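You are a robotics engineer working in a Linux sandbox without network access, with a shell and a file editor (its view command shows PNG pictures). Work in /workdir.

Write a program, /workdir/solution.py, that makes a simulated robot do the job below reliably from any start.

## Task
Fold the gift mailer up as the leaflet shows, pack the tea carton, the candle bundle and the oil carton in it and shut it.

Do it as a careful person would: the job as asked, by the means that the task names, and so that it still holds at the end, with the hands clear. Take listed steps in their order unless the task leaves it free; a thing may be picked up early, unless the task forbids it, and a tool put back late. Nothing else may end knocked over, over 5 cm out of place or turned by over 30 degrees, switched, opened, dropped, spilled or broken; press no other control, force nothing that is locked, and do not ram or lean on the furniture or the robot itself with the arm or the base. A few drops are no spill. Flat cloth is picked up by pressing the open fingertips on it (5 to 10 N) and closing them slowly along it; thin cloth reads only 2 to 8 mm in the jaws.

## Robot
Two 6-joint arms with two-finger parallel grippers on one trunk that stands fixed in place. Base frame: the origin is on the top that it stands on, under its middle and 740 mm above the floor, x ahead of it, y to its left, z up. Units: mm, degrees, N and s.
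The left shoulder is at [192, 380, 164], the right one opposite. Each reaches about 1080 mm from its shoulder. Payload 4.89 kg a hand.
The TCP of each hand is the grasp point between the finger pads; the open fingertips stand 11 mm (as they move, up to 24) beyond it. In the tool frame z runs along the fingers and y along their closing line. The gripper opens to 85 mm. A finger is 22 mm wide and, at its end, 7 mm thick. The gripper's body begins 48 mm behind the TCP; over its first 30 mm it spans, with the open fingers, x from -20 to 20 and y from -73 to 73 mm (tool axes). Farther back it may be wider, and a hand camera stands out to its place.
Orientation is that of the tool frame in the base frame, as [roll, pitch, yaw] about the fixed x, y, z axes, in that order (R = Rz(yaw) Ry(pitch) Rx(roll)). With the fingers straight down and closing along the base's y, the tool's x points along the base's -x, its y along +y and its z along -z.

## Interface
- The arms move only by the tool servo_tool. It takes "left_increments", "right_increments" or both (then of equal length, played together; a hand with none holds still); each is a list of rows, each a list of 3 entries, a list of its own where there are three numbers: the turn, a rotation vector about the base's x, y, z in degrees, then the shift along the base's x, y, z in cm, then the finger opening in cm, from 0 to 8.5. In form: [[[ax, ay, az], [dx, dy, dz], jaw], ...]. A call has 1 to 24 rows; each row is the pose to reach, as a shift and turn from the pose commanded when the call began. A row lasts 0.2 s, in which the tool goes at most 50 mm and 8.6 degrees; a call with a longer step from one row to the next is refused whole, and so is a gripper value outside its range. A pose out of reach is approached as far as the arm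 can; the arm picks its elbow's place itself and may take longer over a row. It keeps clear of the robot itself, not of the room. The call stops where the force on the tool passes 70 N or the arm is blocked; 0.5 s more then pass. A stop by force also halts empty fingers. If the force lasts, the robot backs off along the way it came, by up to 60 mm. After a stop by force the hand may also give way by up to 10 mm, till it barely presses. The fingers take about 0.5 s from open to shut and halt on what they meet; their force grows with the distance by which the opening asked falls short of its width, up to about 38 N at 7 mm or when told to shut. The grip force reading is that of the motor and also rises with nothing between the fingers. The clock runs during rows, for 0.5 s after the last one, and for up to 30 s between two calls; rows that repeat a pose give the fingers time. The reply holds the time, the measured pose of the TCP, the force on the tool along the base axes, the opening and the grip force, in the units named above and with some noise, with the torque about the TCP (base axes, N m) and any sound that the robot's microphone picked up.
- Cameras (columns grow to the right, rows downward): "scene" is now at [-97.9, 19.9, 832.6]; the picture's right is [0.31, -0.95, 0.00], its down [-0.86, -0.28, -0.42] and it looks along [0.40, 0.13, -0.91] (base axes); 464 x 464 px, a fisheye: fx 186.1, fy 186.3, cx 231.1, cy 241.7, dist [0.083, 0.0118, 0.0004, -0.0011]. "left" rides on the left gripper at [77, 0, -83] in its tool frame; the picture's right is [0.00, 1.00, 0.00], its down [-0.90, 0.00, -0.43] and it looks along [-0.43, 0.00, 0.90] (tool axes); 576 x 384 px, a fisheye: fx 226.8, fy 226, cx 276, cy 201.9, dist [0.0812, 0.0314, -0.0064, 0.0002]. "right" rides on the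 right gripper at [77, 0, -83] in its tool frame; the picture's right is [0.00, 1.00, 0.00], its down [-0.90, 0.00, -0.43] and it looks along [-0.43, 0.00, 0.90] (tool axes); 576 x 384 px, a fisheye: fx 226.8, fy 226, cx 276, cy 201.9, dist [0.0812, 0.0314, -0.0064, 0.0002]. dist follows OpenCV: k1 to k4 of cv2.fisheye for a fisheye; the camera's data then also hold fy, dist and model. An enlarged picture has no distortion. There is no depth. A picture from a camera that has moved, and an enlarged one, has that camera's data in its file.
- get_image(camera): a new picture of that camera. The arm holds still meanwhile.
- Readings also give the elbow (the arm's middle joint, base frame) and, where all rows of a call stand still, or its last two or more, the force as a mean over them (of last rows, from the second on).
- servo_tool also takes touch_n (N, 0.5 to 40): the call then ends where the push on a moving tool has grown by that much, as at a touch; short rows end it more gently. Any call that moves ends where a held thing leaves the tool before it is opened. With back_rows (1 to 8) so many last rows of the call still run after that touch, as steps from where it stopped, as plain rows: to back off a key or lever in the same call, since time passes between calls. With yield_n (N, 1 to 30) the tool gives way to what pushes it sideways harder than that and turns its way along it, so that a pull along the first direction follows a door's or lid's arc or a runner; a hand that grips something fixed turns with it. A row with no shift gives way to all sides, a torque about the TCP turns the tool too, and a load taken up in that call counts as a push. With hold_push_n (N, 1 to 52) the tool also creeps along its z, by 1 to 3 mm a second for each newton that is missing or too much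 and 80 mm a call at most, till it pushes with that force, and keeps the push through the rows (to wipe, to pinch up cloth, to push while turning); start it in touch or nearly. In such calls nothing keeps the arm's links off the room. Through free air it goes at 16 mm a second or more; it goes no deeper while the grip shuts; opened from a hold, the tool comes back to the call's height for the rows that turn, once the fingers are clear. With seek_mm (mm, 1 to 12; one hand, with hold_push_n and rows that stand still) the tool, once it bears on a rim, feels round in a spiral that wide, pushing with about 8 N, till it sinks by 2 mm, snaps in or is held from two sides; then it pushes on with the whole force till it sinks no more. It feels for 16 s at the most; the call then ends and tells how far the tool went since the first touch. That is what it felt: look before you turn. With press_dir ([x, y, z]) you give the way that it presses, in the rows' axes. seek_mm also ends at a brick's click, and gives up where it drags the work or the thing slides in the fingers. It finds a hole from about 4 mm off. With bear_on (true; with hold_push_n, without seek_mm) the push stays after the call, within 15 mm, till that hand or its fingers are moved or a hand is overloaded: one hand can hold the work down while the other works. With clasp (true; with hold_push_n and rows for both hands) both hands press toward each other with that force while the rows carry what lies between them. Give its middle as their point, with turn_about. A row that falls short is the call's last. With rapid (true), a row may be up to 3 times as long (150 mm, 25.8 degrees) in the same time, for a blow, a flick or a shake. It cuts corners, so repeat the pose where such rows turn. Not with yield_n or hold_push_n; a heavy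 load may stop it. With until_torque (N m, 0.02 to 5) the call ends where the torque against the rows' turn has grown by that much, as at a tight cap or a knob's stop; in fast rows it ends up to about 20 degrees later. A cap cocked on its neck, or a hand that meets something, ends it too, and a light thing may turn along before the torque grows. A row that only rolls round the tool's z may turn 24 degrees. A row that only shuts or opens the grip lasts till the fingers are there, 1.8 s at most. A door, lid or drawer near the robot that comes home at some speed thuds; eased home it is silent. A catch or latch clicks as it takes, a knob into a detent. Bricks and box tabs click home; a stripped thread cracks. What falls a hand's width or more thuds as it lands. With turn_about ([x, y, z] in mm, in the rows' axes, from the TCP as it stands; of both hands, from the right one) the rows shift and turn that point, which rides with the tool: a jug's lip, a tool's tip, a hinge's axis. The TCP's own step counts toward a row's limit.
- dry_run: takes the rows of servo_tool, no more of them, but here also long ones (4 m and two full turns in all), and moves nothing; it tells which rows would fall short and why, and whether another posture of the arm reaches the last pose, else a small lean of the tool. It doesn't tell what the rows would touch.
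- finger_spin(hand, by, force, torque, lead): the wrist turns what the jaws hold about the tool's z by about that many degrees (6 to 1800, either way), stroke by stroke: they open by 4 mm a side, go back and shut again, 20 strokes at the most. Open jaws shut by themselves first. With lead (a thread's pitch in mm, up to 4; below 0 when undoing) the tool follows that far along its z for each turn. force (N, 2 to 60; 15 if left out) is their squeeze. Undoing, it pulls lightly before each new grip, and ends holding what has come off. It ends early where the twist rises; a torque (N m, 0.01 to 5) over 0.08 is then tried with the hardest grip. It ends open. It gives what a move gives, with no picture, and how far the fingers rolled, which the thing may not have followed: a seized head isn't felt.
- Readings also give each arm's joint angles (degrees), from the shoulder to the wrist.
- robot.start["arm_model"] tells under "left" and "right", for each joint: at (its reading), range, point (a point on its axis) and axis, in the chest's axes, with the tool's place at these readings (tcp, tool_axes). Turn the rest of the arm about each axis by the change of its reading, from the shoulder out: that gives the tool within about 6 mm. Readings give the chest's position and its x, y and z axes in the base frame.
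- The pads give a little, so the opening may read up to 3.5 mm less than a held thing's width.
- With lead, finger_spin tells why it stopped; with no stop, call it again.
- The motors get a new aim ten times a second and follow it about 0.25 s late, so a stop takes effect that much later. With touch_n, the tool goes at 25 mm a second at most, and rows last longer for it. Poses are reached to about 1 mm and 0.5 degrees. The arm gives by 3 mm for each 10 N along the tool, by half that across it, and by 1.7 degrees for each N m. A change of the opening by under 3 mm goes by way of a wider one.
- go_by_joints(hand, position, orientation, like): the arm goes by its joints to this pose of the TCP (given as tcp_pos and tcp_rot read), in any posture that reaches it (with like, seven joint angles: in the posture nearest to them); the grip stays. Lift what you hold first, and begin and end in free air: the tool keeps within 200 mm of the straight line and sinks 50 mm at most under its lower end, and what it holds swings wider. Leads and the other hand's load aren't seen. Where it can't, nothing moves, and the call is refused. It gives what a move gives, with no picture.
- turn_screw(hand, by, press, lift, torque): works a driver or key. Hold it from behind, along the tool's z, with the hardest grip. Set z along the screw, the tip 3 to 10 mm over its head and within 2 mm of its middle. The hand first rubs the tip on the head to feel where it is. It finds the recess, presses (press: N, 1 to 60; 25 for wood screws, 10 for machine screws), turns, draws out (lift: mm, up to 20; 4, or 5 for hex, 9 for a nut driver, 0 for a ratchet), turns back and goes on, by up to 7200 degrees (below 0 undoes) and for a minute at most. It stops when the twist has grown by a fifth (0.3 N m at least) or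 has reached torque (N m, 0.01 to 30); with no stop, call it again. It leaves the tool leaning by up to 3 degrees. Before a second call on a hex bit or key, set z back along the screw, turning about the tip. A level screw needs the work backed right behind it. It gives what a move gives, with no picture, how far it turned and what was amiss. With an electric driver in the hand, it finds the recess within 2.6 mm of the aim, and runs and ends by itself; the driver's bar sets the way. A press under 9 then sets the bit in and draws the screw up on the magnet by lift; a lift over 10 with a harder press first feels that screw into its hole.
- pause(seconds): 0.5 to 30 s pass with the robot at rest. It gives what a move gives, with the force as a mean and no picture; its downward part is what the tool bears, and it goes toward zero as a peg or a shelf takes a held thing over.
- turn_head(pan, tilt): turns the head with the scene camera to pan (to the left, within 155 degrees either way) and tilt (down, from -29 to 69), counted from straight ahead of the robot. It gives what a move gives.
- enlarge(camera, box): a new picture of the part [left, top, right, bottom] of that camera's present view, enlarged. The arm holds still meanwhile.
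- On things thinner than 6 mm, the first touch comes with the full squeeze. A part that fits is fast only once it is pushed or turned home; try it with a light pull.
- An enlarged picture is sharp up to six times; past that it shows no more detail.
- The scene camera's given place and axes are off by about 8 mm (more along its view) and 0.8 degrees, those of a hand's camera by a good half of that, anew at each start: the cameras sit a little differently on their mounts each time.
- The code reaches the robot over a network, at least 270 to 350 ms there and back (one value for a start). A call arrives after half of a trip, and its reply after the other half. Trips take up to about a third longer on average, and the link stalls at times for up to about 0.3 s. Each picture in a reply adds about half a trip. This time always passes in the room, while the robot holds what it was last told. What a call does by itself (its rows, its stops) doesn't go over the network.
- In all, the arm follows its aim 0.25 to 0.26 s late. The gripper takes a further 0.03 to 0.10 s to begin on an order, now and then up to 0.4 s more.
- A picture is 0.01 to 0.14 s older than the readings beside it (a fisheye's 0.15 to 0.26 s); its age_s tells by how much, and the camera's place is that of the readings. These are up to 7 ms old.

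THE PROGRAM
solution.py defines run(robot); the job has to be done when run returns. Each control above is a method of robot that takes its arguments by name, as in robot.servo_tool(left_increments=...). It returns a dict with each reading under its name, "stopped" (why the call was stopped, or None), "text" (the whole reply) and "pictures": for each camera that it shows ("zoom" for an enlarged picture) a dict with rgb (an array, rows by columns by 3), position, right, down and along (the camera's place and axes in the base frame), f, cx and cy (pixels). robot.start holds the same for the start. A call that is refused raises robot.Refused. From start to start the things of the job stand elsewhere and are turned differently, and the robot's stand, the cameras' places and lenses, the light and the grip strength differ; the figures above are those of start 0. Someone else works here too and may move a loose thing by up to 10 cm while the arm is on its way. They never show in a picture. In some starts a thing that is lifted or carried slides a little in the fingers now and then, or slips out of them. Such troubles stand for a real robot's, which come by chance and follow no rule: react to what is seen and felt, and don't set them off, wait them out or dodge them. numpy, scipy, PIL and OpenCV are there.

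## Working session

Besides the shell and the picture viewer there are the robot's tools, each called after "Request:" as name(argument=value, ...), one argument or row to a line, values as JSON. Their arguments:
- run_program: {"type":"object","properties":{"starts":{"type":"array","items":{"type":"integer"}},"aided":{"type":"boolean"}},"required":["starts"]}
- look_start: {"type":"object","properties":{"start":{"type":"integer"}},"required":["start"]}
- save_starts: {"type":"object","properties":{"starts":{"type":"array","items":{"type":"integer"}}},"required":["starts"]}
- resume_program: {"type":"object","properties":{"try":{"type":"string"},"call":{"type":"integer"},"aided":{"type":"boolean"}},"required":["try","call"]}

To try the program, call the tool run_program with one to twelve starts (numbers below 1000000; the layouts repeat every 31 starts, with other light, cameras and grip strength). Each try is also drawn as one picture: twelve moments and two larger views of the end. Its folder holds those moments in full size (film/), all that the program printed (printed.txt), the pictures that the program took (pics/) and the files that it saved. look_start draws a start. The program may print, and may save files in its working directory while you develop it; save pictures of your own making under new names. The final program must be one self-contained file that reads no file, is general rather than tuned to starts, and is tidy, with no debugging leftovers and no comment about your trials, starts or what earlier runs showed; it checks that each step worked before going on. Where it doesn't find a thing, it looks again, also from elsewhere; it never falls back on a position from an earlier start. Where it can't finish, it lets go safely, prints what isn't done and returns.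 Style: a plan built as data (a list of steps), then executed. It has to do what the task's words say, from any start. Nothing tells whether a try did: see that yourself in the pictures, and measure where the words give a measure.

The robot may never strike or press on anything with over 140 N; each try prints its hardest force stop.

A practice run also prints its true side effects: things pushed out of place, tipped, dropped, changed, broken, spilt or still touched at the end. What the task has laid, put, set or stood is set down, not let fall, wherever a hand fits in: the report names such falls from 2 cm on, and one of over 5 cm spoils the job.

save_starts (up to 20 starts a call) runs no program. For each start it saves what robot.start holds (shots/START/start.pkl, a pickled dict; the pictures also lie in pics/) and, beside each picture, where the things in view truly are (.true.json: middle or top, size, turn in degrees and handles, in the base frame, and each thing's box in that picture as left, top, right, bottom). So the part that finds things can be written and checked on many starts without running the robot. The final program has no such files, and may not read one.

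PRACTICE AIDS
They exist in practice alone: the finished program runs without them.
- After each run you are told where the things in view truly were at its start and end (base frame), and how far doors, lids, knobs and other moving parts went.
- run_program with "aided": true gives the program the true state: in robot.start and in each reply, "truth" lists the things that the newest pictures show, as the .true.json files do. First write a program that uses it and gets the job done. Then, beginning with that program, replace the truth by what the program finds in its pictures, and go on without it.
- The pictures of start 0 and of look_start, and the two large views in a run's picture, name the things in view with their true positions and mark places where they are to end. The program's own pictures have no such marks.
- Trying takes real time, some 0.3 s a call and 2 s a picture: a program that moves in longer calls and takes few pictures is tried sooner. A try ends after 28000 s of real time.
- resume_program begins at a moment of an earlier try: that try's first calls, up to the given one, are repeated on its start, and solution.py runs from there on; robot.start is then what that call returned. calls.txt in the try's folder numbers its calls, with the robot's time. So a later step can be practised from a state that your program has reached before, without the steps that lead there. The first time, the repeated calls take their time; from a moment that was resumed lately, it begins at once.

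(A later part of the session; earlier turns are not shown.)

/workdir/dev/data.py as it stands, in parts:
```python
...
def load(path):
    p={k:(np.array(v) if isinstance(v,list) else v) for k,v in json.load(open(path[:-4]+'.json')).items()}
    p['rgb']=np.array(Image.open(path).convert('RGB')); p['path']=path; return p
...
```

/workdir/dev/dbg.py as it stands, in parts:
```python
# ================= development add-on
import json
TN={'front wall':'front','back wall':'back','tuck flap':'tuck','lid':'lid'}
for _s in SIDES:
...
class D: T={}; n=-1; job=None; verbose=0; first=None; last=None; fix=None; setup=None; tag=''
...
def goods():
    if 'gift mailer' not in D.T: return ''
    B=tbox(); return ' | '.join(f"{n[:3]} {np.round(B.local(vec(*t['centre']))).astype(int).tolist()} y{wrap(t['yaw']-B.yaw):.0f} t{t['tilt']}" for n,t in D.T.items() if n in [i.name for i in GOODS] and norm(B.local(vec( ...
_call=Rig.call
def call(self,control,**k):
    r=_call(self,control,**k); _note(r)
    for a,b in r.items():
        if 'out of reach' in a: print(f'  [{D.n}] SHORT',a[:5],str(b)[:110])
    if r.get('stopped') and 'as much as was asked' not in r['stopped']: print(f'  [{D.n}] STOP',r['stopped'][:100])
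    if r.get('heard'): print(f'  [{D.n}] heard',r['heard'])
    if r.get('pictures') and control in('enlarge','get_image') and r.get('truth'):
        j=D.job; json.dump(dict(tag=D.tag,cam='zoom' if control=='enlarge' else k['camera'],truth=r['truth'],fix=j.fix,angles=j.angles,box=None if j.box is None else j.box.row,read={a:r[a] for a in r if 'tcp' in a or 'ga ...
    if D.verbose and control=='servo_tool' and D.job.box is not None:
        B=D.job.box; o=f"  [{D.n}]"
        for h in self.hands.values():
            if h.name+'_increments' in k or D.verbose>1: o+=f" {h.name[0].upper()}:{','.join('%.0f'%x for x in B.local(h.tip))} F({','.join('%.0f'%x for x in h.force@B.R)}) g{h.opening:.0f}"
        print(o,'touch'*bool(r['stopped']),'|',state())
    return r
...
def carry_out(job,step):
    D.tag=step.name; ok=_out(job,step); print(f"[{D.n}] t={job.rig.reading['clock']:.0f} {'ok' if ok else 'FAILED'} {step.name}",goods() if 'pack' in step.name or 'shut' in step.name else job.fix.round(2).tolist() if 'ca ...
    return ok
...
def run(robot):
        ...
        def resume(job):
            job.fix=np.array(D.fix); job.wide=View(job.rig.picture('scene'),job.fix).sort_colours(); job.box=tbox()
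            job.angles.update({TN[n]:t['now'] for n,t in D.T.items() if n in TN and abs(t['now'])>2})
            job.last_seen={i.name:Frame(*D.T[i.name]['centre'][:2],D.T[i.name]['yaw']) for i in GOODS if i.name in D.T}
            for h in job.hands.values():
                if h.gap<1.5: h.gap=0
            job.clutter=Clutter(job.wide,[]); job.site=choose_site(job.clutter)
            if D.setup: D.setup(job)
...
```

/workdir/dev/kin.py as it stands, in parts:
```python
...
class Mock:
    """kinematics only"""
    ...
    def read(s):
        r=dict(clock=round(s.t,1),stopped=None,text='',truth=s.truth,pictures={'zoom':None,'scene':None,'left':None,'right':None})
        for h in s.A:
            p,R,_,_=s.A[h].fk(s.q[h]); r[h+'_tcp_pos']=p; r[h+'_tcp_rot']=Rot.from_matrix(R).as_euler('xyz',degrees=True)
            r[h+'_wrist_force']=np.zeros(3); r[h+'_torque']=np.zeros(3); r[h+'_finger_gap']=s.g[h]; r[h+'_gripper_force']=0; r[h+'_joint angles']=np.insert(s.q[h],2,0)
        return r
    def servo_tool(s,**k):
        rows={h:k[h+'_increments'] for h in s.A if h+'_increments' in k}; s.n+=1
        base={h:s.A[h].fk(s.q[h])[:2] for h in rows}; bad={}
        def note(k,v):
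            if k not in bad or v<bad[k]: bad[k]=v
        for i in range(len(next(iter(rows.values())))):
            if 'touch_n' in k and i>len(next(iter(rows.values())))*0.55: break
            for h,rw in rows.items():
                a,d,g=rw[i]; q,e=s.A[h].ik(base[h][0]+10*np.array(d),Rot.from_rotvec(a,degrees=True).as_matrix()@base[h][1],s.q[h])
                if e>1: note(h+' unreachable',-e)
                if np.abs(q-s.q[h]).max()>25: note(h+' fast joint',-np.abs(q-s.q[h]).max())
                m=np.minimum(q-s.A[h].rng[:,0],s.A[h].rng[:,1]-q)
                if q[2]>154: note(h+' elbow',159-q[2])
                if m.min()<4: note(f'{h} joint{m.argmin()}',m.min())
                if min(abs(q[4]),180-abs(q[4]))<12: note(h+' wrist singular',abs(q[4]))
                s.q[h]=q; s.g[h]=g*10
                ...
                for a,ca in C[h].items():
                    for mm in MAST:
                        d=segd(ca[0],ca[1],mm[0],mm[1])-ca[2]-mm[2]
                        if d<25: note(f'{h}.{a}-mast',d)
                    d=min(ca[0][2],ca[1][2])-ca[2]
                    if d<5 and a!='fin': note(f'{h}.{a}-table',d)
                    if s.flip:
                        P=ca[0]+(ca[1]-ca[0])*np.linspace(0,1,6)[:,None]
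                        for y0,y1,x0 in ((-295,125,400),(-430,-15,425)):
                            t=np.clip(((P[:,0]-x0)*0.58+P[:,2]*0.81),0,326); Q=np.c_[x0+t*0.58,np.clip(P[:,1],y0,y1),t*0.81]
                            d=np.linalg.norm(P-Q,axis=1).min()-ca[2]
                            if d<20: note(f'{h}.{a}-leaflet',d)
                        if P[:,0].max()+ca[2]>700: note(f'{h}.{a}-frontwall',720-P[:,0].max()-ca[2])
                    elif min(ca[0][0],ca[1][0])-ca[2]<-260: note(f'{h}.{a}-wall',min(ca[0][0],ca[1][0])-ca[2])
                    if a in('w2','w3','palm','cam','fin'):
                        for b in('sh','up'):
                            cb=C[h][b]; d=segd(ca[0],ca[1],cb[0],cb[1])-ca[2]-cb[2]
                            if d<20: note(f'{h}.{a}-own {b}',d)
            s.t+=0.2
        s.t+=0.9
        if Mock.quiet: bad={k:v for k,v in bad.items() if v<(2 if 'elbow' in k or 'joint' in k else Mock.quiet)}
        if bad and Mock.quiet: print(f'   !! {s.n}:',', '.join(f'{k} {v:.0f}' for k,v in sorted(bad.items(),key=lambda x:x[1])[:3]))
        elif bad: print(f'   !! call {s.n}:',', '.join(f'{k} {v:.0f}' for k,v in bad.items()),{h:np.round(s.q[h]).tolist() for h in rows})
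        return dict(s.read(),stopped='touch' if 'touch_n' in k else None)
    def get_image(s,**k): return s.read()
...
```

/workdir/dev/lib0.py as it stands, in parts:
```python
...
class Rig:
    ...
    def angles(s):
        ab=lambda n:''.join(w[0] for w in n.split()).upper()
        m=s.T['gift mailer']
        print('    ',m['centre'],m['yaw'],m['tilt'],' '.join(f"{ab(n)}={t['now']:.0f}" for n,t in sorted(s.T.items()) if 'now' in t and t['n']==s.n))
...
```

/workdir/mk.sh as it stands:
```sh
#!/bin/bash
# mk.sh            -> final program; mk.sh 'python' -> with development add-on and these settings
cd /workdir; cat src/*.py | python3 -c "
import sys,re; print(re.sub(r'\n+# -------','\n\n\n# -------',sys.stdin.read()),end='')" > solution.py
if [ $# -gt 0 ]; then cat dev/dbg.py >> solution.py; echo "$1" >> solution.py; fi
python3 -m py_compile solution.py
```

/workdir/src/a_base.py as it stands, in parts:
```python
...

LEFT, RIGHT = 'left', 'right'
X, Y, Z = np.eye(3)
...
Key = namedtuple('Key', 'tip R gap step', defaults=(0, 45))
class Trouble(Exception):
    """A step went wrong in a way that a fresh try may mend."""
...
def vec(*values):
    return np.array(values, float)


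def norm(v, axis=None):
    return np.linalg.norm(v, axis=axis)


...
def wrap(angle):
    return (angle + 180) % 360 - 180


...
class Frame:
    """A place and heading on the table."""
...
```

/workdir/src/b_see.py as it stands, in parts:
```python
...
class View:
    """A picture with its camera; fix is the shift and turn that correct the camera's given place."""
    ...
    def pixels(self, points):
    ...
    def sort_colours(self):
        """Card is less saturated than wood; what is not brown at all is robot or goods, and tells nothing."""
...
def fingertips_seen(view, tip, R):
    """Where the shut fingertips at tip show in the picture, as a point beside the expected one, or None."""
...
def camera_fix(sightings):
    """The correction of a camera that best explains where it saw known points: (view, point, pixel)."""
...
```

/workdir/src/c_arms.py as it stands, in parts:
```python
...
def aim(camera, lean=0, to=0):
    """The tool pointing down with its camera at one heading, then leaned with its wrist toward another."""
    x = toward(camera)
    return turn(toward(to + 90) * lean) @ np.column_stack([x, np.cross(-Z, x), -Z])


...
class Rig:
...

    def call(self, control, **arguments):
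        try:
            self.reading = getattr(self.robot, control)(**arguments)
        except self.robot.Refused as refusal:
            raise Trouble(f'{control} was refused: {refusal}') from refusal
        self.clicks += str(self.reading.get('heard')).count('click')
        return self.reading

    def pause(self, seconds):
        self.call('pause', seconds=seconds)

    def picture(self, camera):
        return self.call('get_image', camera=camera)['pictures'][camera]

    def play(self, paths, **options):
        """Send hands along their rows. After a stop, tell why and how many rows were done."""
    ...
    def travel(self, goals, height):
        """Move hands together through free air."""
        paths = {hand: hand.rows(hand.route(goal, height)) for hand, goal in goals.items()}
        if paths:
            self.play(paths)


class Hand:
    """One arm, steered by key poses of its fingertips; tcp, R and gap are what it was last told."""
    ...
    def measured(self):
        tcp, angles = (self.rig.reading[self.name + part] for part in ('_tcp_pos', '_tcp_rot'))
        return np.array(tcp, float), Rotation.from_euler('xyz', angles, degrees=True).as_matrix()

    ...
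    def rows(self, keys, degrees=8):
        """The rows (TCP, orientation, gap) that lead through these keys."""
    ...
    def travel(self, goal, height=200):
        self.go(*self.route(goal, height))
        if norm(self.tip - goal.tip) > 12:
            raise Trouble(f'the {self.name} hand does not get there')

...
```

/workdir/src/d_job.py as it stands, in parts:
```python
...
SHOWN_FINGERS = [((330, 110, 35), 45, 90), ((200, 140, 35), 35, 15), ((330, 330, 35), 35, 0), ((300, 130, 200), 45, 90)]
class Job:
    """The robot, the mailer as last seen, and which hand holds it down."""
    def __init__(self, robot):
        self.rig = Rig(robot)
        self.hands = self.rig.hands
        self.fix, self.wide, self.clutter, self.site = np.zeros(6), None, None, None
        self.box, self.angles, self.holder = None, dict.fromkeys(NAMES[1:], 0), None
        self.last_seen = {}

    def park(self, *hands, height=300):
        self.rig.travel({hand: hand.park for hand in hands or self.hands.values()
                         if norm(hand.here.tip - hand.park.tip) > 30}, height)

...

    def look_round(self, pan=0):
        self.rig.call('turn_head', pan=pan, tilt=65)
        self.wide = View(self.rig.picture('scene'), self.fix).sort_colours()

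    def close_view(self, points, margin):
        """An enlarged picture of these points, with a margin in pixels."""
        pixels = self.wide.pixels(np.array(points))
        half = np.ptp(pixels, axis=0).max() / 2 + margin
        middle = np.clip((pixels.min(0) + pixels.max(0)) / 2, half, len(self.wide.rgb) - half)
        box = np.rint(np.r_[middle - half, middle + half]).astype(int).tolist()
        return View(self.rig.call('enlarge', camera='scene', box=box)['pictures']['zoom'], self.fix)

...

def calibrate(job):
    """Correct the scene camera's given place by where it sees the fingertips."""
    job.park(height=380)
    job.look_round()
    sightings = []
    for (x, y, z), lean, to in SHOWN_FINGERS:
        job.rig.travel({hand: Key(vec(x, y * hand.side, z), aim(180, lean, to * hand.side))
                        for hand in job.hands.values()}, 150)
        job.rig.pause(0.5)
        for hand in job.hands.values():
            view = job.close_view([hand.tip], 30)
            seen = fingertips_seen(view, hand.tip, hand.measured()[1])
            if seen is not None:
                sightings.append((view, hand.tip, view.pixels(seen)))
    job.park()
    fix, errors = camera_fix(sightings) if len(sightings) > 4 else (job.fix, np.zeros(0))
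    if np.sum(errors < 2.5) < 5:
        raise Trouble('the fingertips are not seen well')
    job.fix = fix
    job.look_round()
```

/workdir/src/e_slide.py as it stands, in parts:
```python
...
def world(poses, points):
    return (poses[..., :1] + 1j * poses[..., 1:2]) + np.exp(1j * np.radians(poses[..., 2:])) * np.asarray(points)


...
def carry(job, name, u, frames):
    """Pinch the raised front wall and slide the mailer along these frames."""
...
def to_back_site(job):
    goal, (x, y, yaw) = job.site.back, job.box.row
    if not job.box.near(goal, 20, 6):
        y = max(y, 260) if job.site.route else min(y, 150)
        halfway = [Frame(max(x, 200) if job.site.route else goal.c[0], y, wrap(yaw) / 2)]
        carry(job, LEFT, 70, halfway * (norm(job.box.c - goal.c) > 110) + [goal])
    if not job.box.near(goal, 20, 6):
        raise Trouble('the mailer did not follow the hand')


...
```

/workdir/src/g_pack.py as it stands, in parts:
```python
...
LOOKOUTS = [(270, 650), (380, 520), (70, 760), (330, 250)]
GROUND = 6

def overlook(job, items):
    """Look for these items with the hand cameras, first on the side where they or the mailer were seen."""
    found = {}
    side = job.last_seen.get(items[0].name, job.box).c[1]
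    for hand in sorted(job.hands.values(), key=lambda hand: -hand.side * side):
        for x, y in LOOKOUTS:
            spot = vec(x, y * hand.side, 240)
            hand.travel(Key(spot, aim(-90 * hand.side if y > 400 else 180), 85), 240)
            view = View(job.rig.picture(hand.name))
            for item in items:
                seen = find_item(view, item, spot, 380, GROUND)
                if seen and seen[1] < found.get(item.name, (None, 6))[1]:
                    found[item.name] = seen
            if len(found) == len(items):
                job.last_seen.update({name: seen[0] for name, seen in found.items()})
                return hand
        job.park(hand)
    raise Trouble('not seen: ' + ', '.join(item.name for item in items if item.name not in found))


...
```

```bash
cd /workdir; python3 - <<'E'
s=open('src/d_job.py').read()
a=s.index("def calibrate")
s=s[:a]+'''def calibrate(job):
    """Correct the given places of all three cameras by where they see the fingertips."""
    job.park(height=380)
    job.look_round()
    sightings = {camera: [] for camera in job.fixes}
    for (x, y, z), lean, to in SHOWN_FINGERS:
        job.rig.travel({hand: Key(vec(x, y * hand.side, z), aim(180, lean, to * hand.side))
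                        for hand in job.hands.values()}, 150)
        job.rig.pause(0.5)
        for hand in job.hands.values():
            views = {SCENE: job.close_view([hand.tip], 30)}
            if len(sightings[hand.name]) < 2:
                views[hand.name] = job.view(hand.name)
            for camera, view in views.items():
                seen = fingertips_seen(view, hand.tip, hand.measured()[1])
                if seen is not None and (camera == SCENE or norm(seen - hand.tip) < 13):
                    sightings[camera].append((view, hand.tip, view.pixels(seen)))
    job.park()
    for camera, seen in sightings.items():
        fix, errors = camera_fix(seen)
        if camera == SCENE and np.sum(errors < 2.5) < 5:
            raise Trouble('the fingertips are not seen well')
        job.fixes[camera] = fix
    job.look_round()
'''
s=s.replace("self.fix, self.wide, self.clutter, self.site = np.zeros(6), None, None, None","self.fixes = {camera: np.zeros(6) for camera in (SCENE, LEFT, RIGHT)}\n        self.wide, self.clutter, self.site = None, None, None")
s=s.replace('''    def look_round(self, pan=0):''','''    def view(self, camera):
        return View(self.rig.call('get_image', camera=camera)['pictures'][camera], self.fixes[camera])

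    def look_round(self, pan=0):''').replace("View(self.rig.picture('scene'), self.fix).sort_colours()","self.view(SCENE).sort_colours()").replace("camera='scene', box=box)['pictures']['zoom'], self.fix)","camera=SCENE, box=box)['pictures']['zoom'], self.fixes[SCENE])")
open('src/d_job.py','w').write(s)
import re
def sub(f,*pairs):
    s=open(f).read()
    for a,b in zip(pairs[::2],pairs[1::2]):
        assert a in s,(f,a); s=s.replace(a,b)
    open(f,'w').write(s)
sub('src/a_base.py',"LEFT, RIGHT = 'left', 'right'","LEFT, RIGHT, SCENE = 'left', 'right', 'scene'")
sub('src/c_arms.py','''    def picture(self, camera):
        return self.call('get_image', camera=camera)['pictures'][camera]

''','')
sub('src/g_pack.py',"View(job.rig.picture(hand.name))","job.view(hand.name)","GROUND = 6","GROUND = 8")
sub('dev/dbg.py',"fix=j.fix,","fix=j.fixes,","job.fix.round(2).tolist()","[f.round(1 if c!=SCENE else 2).tolist() for c,f in job.fixes.items()]","job.fix=np.array(D.fix); job.wide=View(job.rig.picture('scene'),job.fix).sort_colours()","job.fixes=dict(zip(job.fixes,np.array(D.fix))); job.wide=job.view(SCENE).sort_colours()")
sub('dev/kin.py',"            if 'touch_n' in k and i>len(next(iter(rows.values())))*0.55: break\n","","stopped='touch' if 'touch_n' in k else None","stopped=None","r[h+'_finger_gap']=s.g[h];","r[h+'_finger_gap']=s.g[h]+10*(round(s.g[h],2) in (30,42,17) and Mock.item);","   !! {s.n}:","   !! {s.n} {Mock.where()}:")
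open('dev/ed.py','w').write('''def sub(f,*pairs):
    f='/workdir/'+f; s=open(f).read()
    for a,b in zip(pairs[::2],pairs[1::2]):
        assert s.count(a)>=1,(f,a); s=s.replace(a,b)
    open(f,'w').write(s)
def cut(f,a,b,new):
    f='/workdir/'+f; s=open(f).read(); i=s.index(a); j=s.index(b,i) if b else len(s); open(f,'w').write(s[:i]+new+s[j:])
''')
E
cat > mock.py <<'E'
import sys,os,json,glob,inspect,types; sys.path.insert(0,'/workdir/dev')
from kin import *
S=types.ModuleType('S'); exec(''.join(open(f).read() for f in sorted(glob.glob('/workdir/src/*.py'))),S.__dict__)
n=int(sys.argv[1]); st=pickle.load(open(f'/workdir/shots/{n}/start.pkl','rb'))
q={h:np.array(st[h+'_joint angles'])[[0,1,3,4,5,6]] for h in ('left','right')}
T={t['name']:t for c in ('scene','left','right') for t in json.load(open(f'/workdir/shots/{n}/pics/000_{c}.true.json'))['things']}
fr=lambda t:S.Frame(*t['centre'][:2],t['yaw']); B=fr(T['gift mailer']); Mock.flip=B.c[1]<0; Mock.item=False; Mock.Refused=KeyError
Mock.leaf={22:(-295,125,400),6:(-413,7,458),24:(-415,5,435)}.get(n)
Mock.where=staticmethod(lambda:'/'.join([f.function for f in inspect.stack() if f.filename=='<string>' and f.function not in('call','play','go','<lambda>','run','carry_out')][::-1]))
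m=Mock(q,[])
def look(self,states=({},)):
    if self.box is None: self.box=B
    self.angles.update(states[-1]); return states[-1]
S.Job.look=look; S.Job.look_round=lambda s,pan=0:setattr(s,'wide',S.View(st['pictures']['scene'])); S.Job.view=S.Job.close_view=lambda *a:None
S.fingertips_seen=lambda *a:None; S.camera_fix=lambda s:(np.zeros(6),np.zeros(8))
S.find_item=lambda v,it,c,*a:(fr(T[it.name]),1.) if abs(fr(T[it.name]).c[1]-c[1])<400 else (S.Frame(*(S.Job.me.box(it.place.c))[:2],it.place.yaw-90),1.)
init=S.Job.__init__
def i2(s,r): init(s,r); S.Job.me=s
S.Job.__init__=i2
class C(S.Clutter):
    def __init__(s,v,goods):
        x,y=np.meshgrid(s.CELLS,s.CELLS,indexing='ij'); import cv2
        b=((x>Mock.leaf[2])&(y>Mock.leaf[0])&(y<Mock.leaf[1]) if Mock.flip else (x<min(-85,S.world(B.row,S.CORNERS).real.min()-20))&(y>150)).astype(np.uint8)
        h=cv2.convexHull(np.rint(goods[:,1::-1]/5+180).astype(np.int32)); cv2.polylines(cv2.fillConvexPoly(b,h,1),[h],True,1,10)
        s.room=5*(cv2.distanceTransform(1-b,2,5)-cv2.distanceTransform(b,2,5))
S.Clutter=C
inc=S.Hand.increment
def inc2(s,tcp,R,gap):
    d=(tcp-s.tcp)*(1,1,0); s.f=40*S.Z-10*d/(np.linalg.norm(d)+1e-9); return inc(s,tcp,R,gap)
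S.Hand.increment=inc2; S.Hand.force=property(lambda s:s.f)
pp=S.plan_push
def p2(*a):
    r=pp(*a); print('push',*r); return r
S.plan_push=p2
pk=S.pick
def pk2(*a): Mock.item=True; return pk(*a)
S.pick=pk2
if len(sys.argv)>2: exec(sys.argv[2])
S.run(m); print('t',round(m.t))
E
sed -i 's/for y0,y1,x0 in ((-295,125,400),(-430,-15,425)):/for y0,y1,x0 in (Mock.leaf,):/' dev/kin.py; grep -n "quiet" dev/kin.py | head -3; time Q=12 python3 mock.py 5
```

```text
37:    flip=False; quiet=float(__import__('os').environ.get('Q',0))
88:        if Mock.quiet: bad={k:v for k,v in bad.items() if v<(2 if 'elbow' in k or 'joint' in k else Mock.quiet)}
89:        if bad and Mock.quiet: print(f'   !! {s.n} {Mock.where()}:',', '.join(f'{k} {v:.0f}' for k,v in sorted(bad.items(),key=lambda x:x[1])[:3]))
push left (152-92j) 180 128.0
push left (205+56j) 270 192.0Traceback (most recent call last):
  File "/workdir/mock.py", line 39, in <module>
    S.run(m); print('t',round(m.t))
    ~~~~~^^^
  File "<string>", line 1554, in run
  File "<string>", line 1539, in carry_out
  File "<string>", line 967, in to_back_site
TypeError: can't multiply sequence by non-int of type 'numpy.bool'

real	0m2.233s
user	0m2.401s
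sys	0m0.036s
```

```bash
cd /workdir; python3 - <<'E'
import sys; sys.path.insert(0,'dev'); from ed import *
sub('src/e_slide.py','''        halfway = [Frame(max(x, 200) if job.site.route else goal.c[0], y, wrap(yaw) / 2)]
        carry(job, LEFT, 70, halfway * (norm(job.box.c - goal.c) > 110) + [goal])''','''        halfway = Frame(max(x, 200) if job.site.route else goal.c[0], y, wrap(yaw) / 2)
        carry(job, LEFT, 70, [halfway, goal] if norm(job.box.c - goal.c) > 110 else [goal])''')
E
for s in 5 27 17; do echo == $s; Q=12 python3 mock.py $s; done
```

```text
== 5
push left (152-92j) 180 128.0
push left (205+56j) 270 192.0
The mailer is folded, packed and shut.
t 844
== 27
push left (152-92j) 180 320.0
push left (205+56j) 270 96.0
   !! 24 bring_within_reach/push: left elbow 2
The mailer is folded, packed and shut.
t 851
== 17
push left (238+0j) 180 128.0
push left (205+56j) 270 96.0
The mailer is folded, packed and shut.
t 831
```

```bash
cd /workdir; ./mk.sh ''
```

```text
(no output)
```

Request:
run_program(
  starts=[5,9,27,1],
  aided=true,
)

```text
start 5: the program crashed; ended at 19 s after 9 calls; force stops 0; side effects: none; picture: runs/067_start5/film.png
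truly, at the start (base frame, mm): gift mailer middle [247.0, 394.0, 2.0], turned 96.0 degrees; tea carton middle [161.0, 732.0, 18.0], turned 86.0 degrees; gift mailer inside top [243.0, 394.0, 3.0], turned 96.0 degrees; candle bundle middle [320.0, 716.0, 18.0], turned 81.0 degrees; oil carton middle [240.0, 724.0, 20.0], turned 86.0 degrees; order board middle [245.0, 723.0, 4.0], turned 84.0 degrees; gift mailer left inner wall middle [269.0, 189.0, 2.0], turned to 0.0 degrees (shut 90.0, open 0.0); gift mailer left front ear middle [354.0, 282.0, 2.0], turned to -0.0 degrees (shut 90.0, open 0.0); gift mailer left wall top middle [265.0, 225.0, 2.0], turned to 0.0 degrees (shut 90.0, open 0.0); gift mailer left outer wall middle [261.0, 263.0, 2.0], turned to 0.0 degrees (shut 90.0, open 0.0); gift mailer right inner wall middle [226.0, 600.0, 2.0], turned to 0.0 degrees (shut 90.0, open 0.0)
truly, at the end (base frame, mm): gift mailer middle [247.0, 394.0, 2.0], turned 96.0 degrees; tea carton middle [161.0, 732.0, 18.0], turned 86.0 degrees; gift mailer inside top [243.0, 394.0, 3.0], turned 96.0 degrees; candle bundle middle [320.0, 716.0, 18.0], turned 81.0 degrees; oil carton middle [240.0, 724.0, 20.0], turned 86.0 degrees; gift mailer left inner wall middle [269.0, 189.0, 2.0], turned to 0.0 degrees (shut 90.0, open 0.0); gift mailer left wall top middle [265.0, 225.0, 2.0], turned to 0.0 degrees (shut 90.0, open 0.0); gift mailer left outer wall middle [261.0, 263.0, 2.0], turned to 0.0 degrees (shut 90.0, open 0.0); gift mailer left front ear middle [354.0, 282.0, 2.0], turned to -0.0 degrees (shut 90.0, open 0.0); gift mailer left back ear middle [166.0, 263.0, 2.0], turned to 0.0 degrees (shut 90.0, open 0.0); gift mailer front wall middle [342.0,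 404.0, 2.0], turned to 0.0 degrees (shut 90.0, open 0.0); gift mailer left lid wing middle [70.0, 263.0, 2.0], turned to 0.0 degrees (shut 90.0, open 0.0); gift mailer back wall middle [152.0, 384.0, 2.0], turned to -0.0 degrees (shut 90.0, open 0.0); gift mailer lid middle [59.0, 375.0, 2.0], turned to -0.0 degrees (shut 90.0, open 0.0); gift mailer right front ear middle [328.0, 526.0, 2.0], turned to -0.0 degrees (shut 90.0, open 0.0); gift mailer right outer wall middle [234.0, 526.0, 2.0], turned to 0.0 degrees (shut 90.0, open 0.0)
truly, parts that move: gift mailer left inner wall turns from 90 (shut) to 0 (open) degrees: 0 at the start, 0 to 0 on the way, 0 at the end; gift mailer left front ear turns from 90 (shut) to 0 (open) degrees: -0 at the start, -0 to -0 on the way, -0 at the end; gift mailer left wall top turns from 90 (shut) to 0 (open) degrees: 0 at the start, 0 to 0 on the way, 0 at the end; gift mailer left outer wall turns from 90 (shut) to 0 (open) degrees: 0 at the start, 0 to 0 on the way, 0 at the end; gift mailer right inner wall turns from 90 (shut) to 0 (open) degrees: 0 at the start, 0 to 0 on the way, 0 at the end; gift mailer right wall top turns from 90 (shut) to 0 (open) degrees: 0 at the start, 0 to 0 on the way, 0 at the end; gift mailer right front ear turns from 90 (shut) to 0 (open) degrees: -0 at the start, -0 to -0 on the way, -0 at the end; gift mailer right outer wall turns from 90 (shut) to 0 (open) degrees: 0 at the start, 0 to 0 on the way, 0 at the end
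Traceback (most recent call last):
  File "solution.py", line 1645, in run
    _run(robot)
    ~~~~^^^^^^^
  File "solution.py", line 1561, in run
    if not carry_out(job, step):
           ~~~~~~~~~^^^^^^^^^^^
  File "solution.py", line 1625, in carry_out
    D.tag=step.name; ok=_out(job,step); print(f"[{D.n}] t={job.rig.reading['clock']:.0f} {'ok' if ok else 'FAILED'} {step.name}",goods() if 'pack' in step.name or 'shut' in step.name else [f.round(1 if c!=SCENE else 2).tolist() for c,f in job.fixes.items()] if 'camera' in step.name else '')
                        ~~~~^^^^^^^^^^
  File "solution.py", line 1546, in carry_out
    action(job)
    ~~~~~~^^^^^
  File "solution.py", line 786, in calibrate
    seen = fingertips_seen(view, hand.tip, hand.measured()[1])
                                 ^^^^^^^^
  File "solution.py", line 546, in tip
    tcp, R = self.measured()
             ~~~~~~~~~~~~~^^
  File "solution.py", line 554, in measured
    tcp, angles = (self.rig.reading[self.name + part] for part in ('_tcp_pos', '_tcp_rot'))
    ^^^^^^^^^^^
  File "solution.py", line 554, in <genexpr>
    tcp, angles = (self.rig.reading[self.name + part] for part in ('_tcp_pos', '_tcp_rot'))
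                   ~~~~~~~~~~~~~~~~^^^^^^^^^^^^^^^^^^
KeyError: 'left_tcp_pos'

start 9: the program crashed; ended at 18 s after 8 calls; force stops 0; side effects: none; picture: runs/067_start9/film.png
truly, at the start (base frame, mm): gift mailer middle [332.0, 233.0, 2.0], turned 114.0 degrees; tea carton middle [236.0, 669.0, 18.0], turned 79.0 degrees; gift mailer inside top [328.0, 232.0, 3.0], turned 114.0 degrees; candle bundle middle [392.0, 634.0, 18.0], turned 74.0 degrees; oil carton middle [314.0, 652.0, 20.0], turned 79.0 degrees; gift mailer left inner wall middle [416.0, 45.0, 2.0], turned to 0.0 degrees (shut 90.0, open 0.0); gift mailer left wall top middle [401.0, 78.0, 2.0], turned to 0.0 degrees (shut 90.0, open 0.0); gift mailer left outer wall middle [386.0, 112.0, 2.0], turned to 0.0 degrees (shut 90.0, open 0.0); gift mailer left front ear middle [468.0, 160.0, 2.0], turned to -0.0 degrees (shut 90.0, open 0.0); gift mailer left back ear middle [296.0, 83.0, 2.0], turned to 0.0 degrees (shut 90.0, open 0.0); gift mailer front wall middle [418.0, 272.0, 2.0], turned to 0.0 degrees (shut 90.0, open 0.0); gift mailer left lid wing middle [204.0, 53.0, 2.0], turned to 0.0 degrees (shut 90.0, open 0.0); gift mailer back wall middle [244.0, 194.0, 2.0], turned to -0.0 degrees (shut 90.0, open 0.0); order board middle [319.0, 651.0, 4.0], turned 77.0 degrees; gift mailer lid middle [159.0, 155.0, 2.0], turned to 0.0 degrees (shut 90.0, open 0.0)
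truly, at the end (base frame, mm): gift mailer middle [332.0, 233.0, 2.0], turned 114.0 degrees; tea carton middle [236.0, 669.0, 18.0], turned 79.0 degrees; gift mailer inside top [328.0, 232.0, 3.0], turned 114.0 degrees; candle bundle middle [392.0, 634.0, 18.0], turned 74.0 degrees; oil carton middle [314.0, 652.0, 20.0], turned 79.0 degrees; gift mailer left back ear middle [296.0, 83.0, 2.0], turned to 0.0 degrees (shut 90.0, open 0.0); gift mailer left outer wall middle [386.0, 112.0, 2.0], turned to 0.0 degrees (shut 90.0, open 0.0); gift mailer left wall top middle [401.0, 78.0, 2.0], turned to 0.0 degrees (shut 90.0, open 0.0); gift mailer back wall middle [244.0, 194.0, 2.0], turned to -0.0 degrees (shut 90.0, open 0.0); gift mailer left inner wall middle [416.0, 45.0, 2.0], turned to 0.0 degrees (shut 90.0, open 0.0); gift mailer left front ear middle [468.0, 160.0, 2.0], turned to -0.0 degrees (shut 90.0, open 0.0); gift mailer left lid wing middle [204.0, 53.0, 2.0], turned to 0.0 degrees (shut 90.0, open 0.0); gift mailer front wall middle [418.0, 272.0, 2.0], turned to 0.0 degrees (shut 90.0, open 0.0); gift mailer lid middle [159.0, 155.0, 2.0], turned to 0.0 degrees (shut 90.0, open 0.0); gift mailer right back ear middle [195.0, 306.0, 2.0], turned to 0.0 degrees (shut 90.0, open 0.0); gift mailer right outer wall middle [277.0, 354.0, 2.0], turned to 0.0 degrees (shut 90.0, open 0.0)
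truly, parts that move: gift mailer left inner wall turns from 90 (shut) to 0 (open) degrees: 0 at the start, 0 to 0 on the way, 0 at the end; gift mailer left wall top turns from 90 (shut) to 0 (open) degrees: 0 at the start, 0 to 0 on the way, 0 at the end; gift mailer left outer wall turns from 90 (shut) to 0 (open) degrees: 0 at the start, 0 to 0 on the way, 0 at the end; gift mailer left front ear turns from 90 (shut) to 0 (open) degrees: -0 at the start, -0 to -0 on the way, -0 at the end; gift mailer left back ear turns from 90 (shut) to 0 (open) degrees: 0 at the start, 0 to 0 on the way, 0 at the end; gift mailer front wall turns from 90 (shut) to 0 (open) degrees: 0 at the start, 0 to 0 on the way, 0 at the end; gift mailer left lid wing turns from 90 (shut) to 0 (open) degrees: 0 at the start, 0 to 0 on the way, 0 at the end; gift mailer back wall turns from 90 (shut) to 0 (open) degrees: -0 at the start, -0 to -0 on the way, -0 at the end
Traceback (most recent call last):
  File "solution.py", line 1645, in run
    _run(robot)
    ~~~~^^^^^^^
  File "solution.py", line 1561, in run
    if not carry_out(job, step):
           ~~~~~~~~~^^^^^^^^^^^
  File "solution.py", line 1625, in carry_out
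    D.tag=step.name; ok=_out(job,step); print(f"[{D.n}] t={job.rig.reading['clock']:.0f} {'ok' if ok else 'FAILED'} {step.name}",goods() if 'pack' in step.name or 'shut' in step.name else [f.round(1 if c!=SCENE else 2).tolist() for c,f in job.fixes.items()] if 'camera' in step.name else '')
                        ~~~~^^^^^^^^^^
  File "solution.py", line 1546, in carry_out
    action(job)
    ~~~~~~^^^^^
  File "solution.py", line 786, in calibrate
    seen = fingertips_seen(view, hand.tip, hand.measured()[1])
                                 ^^^^^^^^
  File "solution.py", line 546, in tip
    tcp, R = self.measured()
             ~~~~~~~~~~~~~^^
  File "solution.py", line 554, in measured
    tcp, angles = (self.rig.reading[self.name + part] for part in ('_tcp_pos', '_tcp_rot'))
    ^^^^^^^^^^^
  File "solution.py", line 554, in <genexpr>
    tcp, angles = (self.rig.reading[self.name + part] for part in ('_tcp_pos', '_tcp_rot'))
                   ~~~~~~~~~~~~~~~~^^^^^^^^^^^^^^^^^^
KeyError: 'left_tcp_pos'

start 27: the program crashed; ended at 18 s after 8 calls; force stops 0; side effects: none; picture: runs/067_start27/film.png
truly, at the start (base frame, mm): gift mailer middle [200.0, 227.0, 2.0], turned 113.0 degrees; tea carton middle [123.0, 613.0, 18.0], turned 87.0 degrees; gift mailer inside top [197.0, 225.0, 3.0], turned 113.0 degrees; candle bundle middle [283.0, 598.0, 18.0], turned 82.0 degrees; oil carton middle [203.0, 605.0, 20.0], turned 87.0 degrees; gift mailer left front ear middle [335.0, 151.0, 2.0], turned to -0.0 degrees (shut 90.0, open 0.0); gift mailer left inner wall middle [281.0, 37.0, 2.0], turned to 0.0 degrees (shut 90.0, open 0.0); gift mailer left wall top middle [267.0, 71.0, 2.0], turned to 0.0 degrees (shut 90.0, open 0.0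); gift mailer left outer wall middle [252.0, 105.0, 2.0], turned to 0.0 degrees (shut 90.0, open 0.0); order board middle [208.0, 605.0, 4.0], turned 85.0 degrees; gift mailer front wall middle [288.0, 264.0, 2.0], turned to 0.0 degrees (shut 90.0, open 0.0); gift mailer left back ear middle [162.0, 77.0, 2.0], turned to 0.0 degrees (shut 90.0, open 0.0)
truly, at the end (base frame, mm): gift mailer middle [200.0, 227.0, 2.0], turned 113.0 degrees; tea carton middle [123.0, 613.0, 18.0], turned 87.0 degrees; gift mailer inside top [197.0, 225.0, 3.0], turned 113.0 degrees; candle bundle middle [283.0, 598.0, 18.0], turned 82.0 degrees; oil carton middle [203.0, 605.0, 20.0], turned 87.0 degrees; gift mailer left front ear middle [335.0, 151.0, 2.0], turned to -0.0 degrees (shut 90.0, open 0.0); gift mailer left outer wall middle [252.0, 105.0, 2.0], turned to 0.0 degrees (shut 90.0, open 0.0); gift mailer left wall top middle [267.0, 71.0, 2.0], turned to 0.0 degrees (shut 90.0, open 0.0); gift mailer left inner wall middle [281.0, 37.0, 2.0], turned to 0.0 degrees (shut 90.0, open 0.0); gift mailer front wall middle [288.0, 264.0, 2.0], turned to 0.0 degrees (shut 90.0, open 0.0); gift mailer left back ear middle [162.0, 77.0, 2.0], turned to 0.0 degrees (shut 90.0, open 0.0); gift mailer back wall middle [112.0, 189.0, 2.0], turned to -0.0 degrees (shut 90.0, open 0.0); gift mailer right front ear middle [239.0, 377.0, 2.0], turned to -0.0 degrees (shut 90.0, open 0.0); gift mailer left lid wing middle [70.0, 49.0, 2.0], turned to 0.0 degrees (shut 90.0, open 0.0); gift mailer right outer wall middle [148.0, 349.0, 2.0], turned to 0.0 degrees (shut 90.0, open 0.0); gift mailer lid middle [26.0, 153.0, 2.0], turned to -0.0 degrees (shut 90.0, open 0.0)
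truly, parts that move: gift mailer left front ear turns from 90 (shut) to 0 (open) degrees: -0 at the start, -0 to -0 on the way, -0 at the end; gift mailer left inner wall turns from 90 (shut) to 0 (open) degrees: 0 at the start, 0 to 0 on the way, 0 at the end; gift mailer left wall top turns from 90 (shut) to 0 (open) degrees: 0 at the start, 0 to 0 on the way, 0 at the end; gift mailer left outer wall turns from 90 (shut) to 0 (open) degrees: 0 at the start, 0 to 0 on the way, 0 at the end; gift mailer front wall turns from 90 (shut) to 0 (open) degrees: 0 at the start, 0 to 0 on the way, 0 at the end; gift mailer left back ear turns from 90 (shut) to 0 (open) degrees: 0 at the start, 0 to 0 on the way, 0 at the end; gift mailer back wall turns from 90 (shut) to 0 (open) degrees: -0 at the start, -0 to -0 on the way, -0 at the end; gift mailer right front ear turns from 90 (shut) to 0 (open) degrees: -0 at the start, -0 to -0 on the way, -0 at the end
Traceback (most recent call last):
  File "solution.py", line 1645, in run
    _run(robot)
    ~~~~^^^^^^^
  File "solution.py", line 1561, in run
    if not carry_out(job, step):
           ~~~~~~~~~^^^^^^^^^^^
  File "solution.py", line 1625, in carry_out
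    D.tag=step.name; ok=_out(job,step); print(f"[{D.n}] t={job.rig.reading['clock']:.0f} {'ok' if ok else 'FAILED'} {step.name}",goods() if 'pack' in step.name or 'shut' in step.name else [f.round(1 if c!=SCENE else 2).tolist() for c,f in job.fixes.items()] if 'camera' in step.name else '')
                        ~~~~^^^^^^^^^^
  File "solution.py", line 1546, in carry_out
    action(job)
    ~~~~~~^^^^^
  File "solution.py", line 786, in calibrate
    seen = fingertips_seen(view, hand.tip, hand.measured()[1])
                                 ^^^^^^^^
  File "solution.py", line 546, in tip
    tcp, R = self.measured()
             ~~~~~~~~~~~~~^^
  File "solution.py", line 554, in measured
    tcp, angles = (self.rig.reading[self.name + part] for part in ('_tcp_pos', '_tcp_rot'))
    ^^^^^^^^^^^
  File "solution.py", line 554, in <genexpr>
    tcp, angles = (self.rig.reading[self.name + part] for part in ('_tcp_pos', '_tcp_rot'))
                   ~~~~~~~~~~~~~~~~^^^^^^^^^^^^^^^^^^
KeyError: 'left_tcp_pos'

start 1: the program crashed; ended at 18 s after 8 calls; force stops 0; side effects: none; picture: runs/067_start1/film.png
truly, at the start (base frame, mm): gift mailer middle [315.0, 292.0, 2.0], turned 89.0 degrees; tea carton middle [171.0, 679.0, 18.0], turned -86.0 degrees; gift mailer inside top [311.0, 292.0, 3.0], turned 89.0 degrees; candle bundle middle [11.0, 675.0, 18.0], turned -91.0 degrees; oil carton middle [91.0, 677.0, 20.0], turned -86.0 degrees; order board middle [86.0, 677.0, 4.0], turned -88.0 degrees; gift mailer left inner wall middle [311.0, 85.0, 2.0], turned to 0.0 degrees (shut 90.0, open 0.0); gift mailer left wall top middle [312.0, 122.0, 2.0], turned to 0.0 degrees (shut 90.0, open 0.0); gift mailer left front ear middle [407.0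, 167.0, 2.0], turned to -0.0 degrees (shut 90.0, open 0.0); gift mailer left outer wall middle [312.0, 159.0, 2.0], turned to 0.0 degrees (shut 90.0, open 0.0); gift mailer right inner wall middle [318.0, 498.0, 2.0], turned to 0.0 degrees (shut 90.0, open 0.0); gift mailer right wall top middle [318.0, 461.0, 2.0], turned to 0.0 degrees (shut 90.0, open 0.0); gift mailer left back ear middle [218.0, 171.0, 2.0], turned to 0.0 degrees (shut 90.0, open 0.0); gift mailer right outer wall middle [317.0, 424.0, 2.0], turned to 0.0 degrees (shut 90.0, open 0.0); gift mailer front wall middle [410.0, 290.0, 2.0], turned to 0.0 degrees (shut 90.0, open 0.0); gift mailer right back ear middle [223.0, 416.0, 2.0], turned to 0.0 degrees (shut 90.0, open 0.0)
truly, at the end (base frame, mm): gift mailer middle [315.0, 292.0, 2.0], turned 89.0 degrees; tea carton middle [171.0, 679.0, 18.0], turned -86.0 degrees; gift mailer inside top [311.0, 292.0, 3.0], turned 89.0 degrees; candle bundle middle [11.0, 675.0, 18.0], turned -91.0 degrees; oil carton middle [91.0, 677.0, 20.0], turned -86.0 degrees; gift mailer left wall top middle [312.0, 122.0, 2.0], turned to 0.0 degrees (shut 90.0, open 0.0); gift mailer left outer wall middle [312.0, 159.0, 2.0], turned to 0.0 degrees (shut 90.0, open 0.0); gift mailer left inner wall middle [311.0, 85.0, 2.0], turned to 0.0 degrees (shut 90.0, open 0.0); gift mailer left front ear middle [407.0, 167.0, 2.0], turned to -0.0 degrees (shut 90.0, open 0.0); gift mailer left back ear middle [218.0, 171.0, 2.0], turned to 0.0 degrees (shut 90.0, open 0.0); gift mailer front wall middle [410.0, 290.0, 2.0], turned to 0.0 degrees (shut 90.0, open 0.0); gift mailer back wall middle [219.0, 293.0, 2.0], turned to -0.0 degrees (shut 90.0, open 0.0);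 gift mailer left lid wing middle [123.0, 182.0, 2.0], turned to 0.0 degrees (shut 90.0, open 0.0); gift mailer lid middle [125.0, 295.0, 2.0], turned to -0.0 degrees (shut 90.0, open 0.0); gift mailer right outer wall middle [317.0, 424.0, 2.0], turned to 0.0 degrees (shut 90.0, open 0.0); gift mailer right front ear middle [411.0, 412.0, 2.0], turned to -0.0 degrees (shut 90.0, open 0.0)
truly, parts that move: gift mailer left inner wall turns from 90 (shut) to 0 (open) degrees: 0 at the start, 0 to 0 on the way, 0 at the end; gift mailer left wall top turns from 90 (shut) to 0 (open) degrees: 0 at the start, 0 to 0 on the way, 0 at the end; gift mailer left front ear turns from 90 (shut) to 0 (open) degrees: -0 at the start, -0 to -0 on the way, -0 at the end; gift mailer left outer wall turns from 90 (shut) to 0 (open) degrees: 0 at the start, 0 to 0 on the way, 0 at the end; gift mailer right inner wall turns from 90 (shut) to 0 (open) degrees: 0 at the start, 0 to 0 on the way, 0 at the end; gift mailer right wall top turns from 90 (shut) to 0 (open) degrees: 0 at the start, 0 to 0 on the way, 0 at the end; gift mailer left back ear turns from 90 (shut) to 0 (open) degrees: 0 at the start, 0 to 0 on the way, 0 at the end; gift mailer right outer wall turns from 90 (shut) to 0 (open) degrees: 0 at the start, 0 to 0 on the way, 0 at the end
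Traceback (most recent call last):
  File "solution.py", line 1645, in run
    _run(robot)
    ~~~~^^^^^^^
  File "solution.py", line 1561, in run
    if not carry_out(job, step):
           ~~~~~~~~~^^^^^^^^^^^
  File "solution.py", line 1625, in carry_out
    D.tag=step.name; ok=_out(job,step); print(f"[{D.n}] t={job.rig.reading['clock']:.0f} {'ok' if ok else 'FAILED'} {step.name}",goods() if 'pack' in step.name or 'shut' in step.name else [f.round(1 if c!=SCENE else 2).tolist() for c,f in job.fixes.items()] if 'camera' in step.name else '')
                        ~~~~^^^^^^^^^^
  File "solution.py", line 1546, in carry_out
    action(job)
    ~~~~~~^^^^^
  File "solution.py", line 786, in calibrate
    seen = fingertips_seen(view, hand.tip, hand.measured()[1])
                                 ^^^^^^^^
  File "solution.py", line 546, in tip
    tcp, R = self.measured()
             ~~~~~~~~~~~~~^^
  File "solution.py", line 554, in measured
    tcp, angles = (self.rig.reading[self.name + part] for part in ('_tcp_pos', '_tcp_rot'))
    ^^^^^^^^^^^
  File "solution.py", line 554, in <genexpr>
    tcp, angles = (self.rig.reading[self.name + part] for part in ('_tcp_pos', '_tcp_rot'))
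                   ~~~~~~~~~~~~~~~~^^^^^^^^^^^^^^^^^^
KeyError: 'left_tcp_pos'
```

```bash
cd /workdir; python3 - <<'E'
import sys; sys.path.insert(0,'dev'); from ed import *
cut('src/c_arms.py',"    def call(self","    def pause(",'''    def call(self, control, **arguments):
        try:
            reply = getattr(self.robot, control)(**arguments)
        except self.robot.Refused as refusal:
            raise Trouble(f'{control} was refused: {refusal}') from refusal
        if 'left_tcp_pos' in reply:
            self.reading = reply
        self.clicks += str(reply.get('heard')).count('click')
        return reply

''')
sub('dev/dbg.py',"import json\n","import json,builtins\n_log=open('log.txt','w',buffering=1)\ndef print(*a):\n    builtins.print(*a,file=_log)\n    if str(a[0]).startswith(('Not done','The mailer','Trouble','It did')): builtins.print(*a)\n","read={a:r[a] for a in r if 'tcp' in a or 'gap' in a}","read={a:b for a,b in self.reading.items() if 'tcp' in a or 'gap' in a}")
E
rm -f snap_*.json; ./mk.sh ''
```

```text
(no output)
```

Request:
run_program(
  starts=[5,27],
  aided=true,
)

```text
start 5: the program ran to its end; ended at 1153 s after 463 calls; force stops 0; side effects: none; picture: runs/068_start5/film.png
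truly, at the start (base frame, mm): gift mailer middle [247.0, 394.0, 2.0], turned 96.0 degrees; tea carton middle [161.0, 732.0, 18.0], turned 86.0 degrees; gift mailer inside top [243.0, 394.0, 3.0], turned 96.0 degrees; candle bundle middle [320.0, 716.0, 18.0], turned 81.0 degrees; oil carton middle [240.0, 724.0, 20.0], turned 86.0 degrees; order board middle [245.0, 723.0, 4.0], turned 84.0 degrees; gift mailer left inner wall middle [269.0, 189.0, 2.0], turned to 0.0 degrees (shut 90.0, open 0.0); gift mailer left front ear middle [354.0, 282.0, 2.0], turned to -0.0 degrees (shut 90.0, open 0.0); gift mailer left wall top middle [265.0, 225.0, 2.0], turned to 0.0 degrees (shut 90.0, open 0.0); gift mailer left outer wall middle [261.0, 263.0, 2.0], turned to 0.0 degrees (shut 90.0, open 0.0); gift mailer right inner wall middle [226.0, 600.0, 2.0], turned to 0.0 degrees (shut 90.0, open 0.0)
truly, at the end (base frame, mm): gift mailer middle [307.0, -1.0, 2.0], turned -92.0 degrees; gift mailer inside top [311.0, -1.0, 3.0], turned -92.0 degrees; oil carton middle [307.0, -61.0, 15.0], turned -2.0 degrees; order board middle [245.0, 723.0, 4.0], turned 84.0 degrees
truly, parts that move: gift mailer left inner wall turns from 90 (shut) to 0 (open) degrees: 0 at the start, 0 to 110.4 on the way, 98.1 at the end; gift mailer left front ear turns from 90 (shut) to 0 (open) degrees: -0 at the start, -27.5 to 151.1 on the way, 89.5 at the end; gift mailer left wall top turns from 90 (shut) to 0 (open) degrees: 0 at the start, -0.8 to 98 on the way, 81.2 at the end; gift mailer left outer wall turns from 90 (shut) to 0 (open) degrees: 0 at the start, 0 to 90.4 on the way, 89.7 at the end; gift mailer right inner wall turns from 90 (shut) to 0 (open) degrees: 0 at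 the start, 0 to 106.8 on the way, 98.1 at the end; gift mailer right wall top turns from 90 (shut) to 0 (open) degrees: 0 at the start, -0.8 to 94.6 on the way, 81.2 at the end; gift mailer right front ear turns from 90 (shut) to 0 (open) degrees: -0 at the start, -27.5 to 152.3 on the way, 89.5 at the end; gift mailer right outer wall turns from 90 (shut) to 0 (open) degrees: 0 at the start, 0 to 90.4 on the way, 89.7 at the end
Trouble while trying to raise the front wall: the blank does not come within reach.
It did not work to fold the right wing in.
The mailer is folded, packed and shut.

start 27: the program ran to its end; ended at 574 s after 240 calls; force stops 0; side effects: none; picture: runs/068_start27/film.png
truly, at the start (base frame, mm): gift mailer middle [200.0, 227.0, 2.0], turned 113.0 degrees; tea carton middle [123.0, 613.0, 18.0], turned 87.0 degrees; gift mailer inside top [197.0, 225.0, 3.0], turned 113.0 degrees; candle bundle middle [283.0, 598.0, 18.0], turned 82.0 degrees; oil carton middle [203.0, 605.0, 20.0], turned 87.0 degrees; gift mailer left front ear middle [335.0, 151.0, 2.0], turned to -0.0 degrees (shut 90.0, open 0.0); gift mailer left inner wall middle [281.0, 37.0, 2.0], turned to 0.0 degrees (shut 90.0, open 0.0); gift mailer left wall top middle [267.0, 71.0, 2.0], turned to 0.0 degrees (shut 90.0, open 0.0); gift mailer left outer wall middle [252.0, 105.0, 2.0], turned to 0.0 degrees (shut 90.0, open 0.0); order board middle [208.0, 605.0, 4.0], turned 85.0 degrees; gift mailer front wall middle [288.0, 264.0, 2.0], turned to 0.0 degrees (shut 90.0, open 0.0); gift mailer left back ear middle [162.0, 77.0, 2.0], turned to 0.0 degrees (shut 90.0, open 0.0)
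truly, at the end (base frame, mm): gift mailer middle [690.0, 0.0, -649.0], turned -89.0 degrees; tea carton middle [123.0, 613.0, 18.0], turned 87.0 degrees; gift mailer inside top [686.0, 0.0, -649.0], turned -89.0 degrees; candle bundle middle [283.0, 598.0, 18.0], turned 82.0 degrees; oil carton middle [203.0, 605.0, 20.0], turned 87.0 degrees; order board middle [208.0, 605.0, 4.0], turned 85.0 degrees
truly, parts that move: gift mailer left front ear turns from 90 (shut) to 0 (open) degrees: -0 at the start, -31.7 to -0 on the way, -14.4 at the end; gift mailer left inner wall turns from 90 (shut) to 0 (open) degrees: 0 at the start, 0 to 0 on the way, -0 at the end; gift mailer left wall top turns from 90 (shut) to 0 (open) degrees: 0 at the start, -0.1 to 0 on the way, -0.1 at the end; gift mailer left outer wall turns from 90 (shut) to 0 (open) degrees: 0 at the start, 0 to 0.2 on the way, 0.1 at the end; gift mailer front wall turns from 90 (shut) to 0 (open) degrees: 0 at the start, 0 to 148 on the way, 70.7 at the end; gift mailer left back ear turns from 90 (shut) to 0 (open) degrees: 0 at the start, -72.8 to 0.1 on the way, -39.6 at the end; gift mailer back wall turns from 90 (shut) to 0 (open) degrees: -0 at the start, -0.1 to 159.5 on the way, 72.6 at the end; gift mailer right front ear turns from 90 (shut) to 0 (open) degrees: -0 at the start, -31.7 to -0 on the way, -14.4 at the end
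Trouble while trying to fold the right back ear in: the mailer is not where it was.
Trouble while trying to fold the right back ear in: the mailer is nowhere to be seen.
Trouble while trying to fold the right back ear in: the mailer is nowhere to be seen.
Trouble while trying to fold the right back ear in: the mailer is nowhere to be seen.
Not done: fold the right back ear in; fold the right front ear in; fold the left back ear in; fold the left front ear in; raise the left wall and lock its tabs; raise the right wall and lock its tabs; pack the candle bundle; pack the tea carton; pack the oil carton; fold the right wing in; fold the left wing in; tuck the flap in and shut the lid.
```

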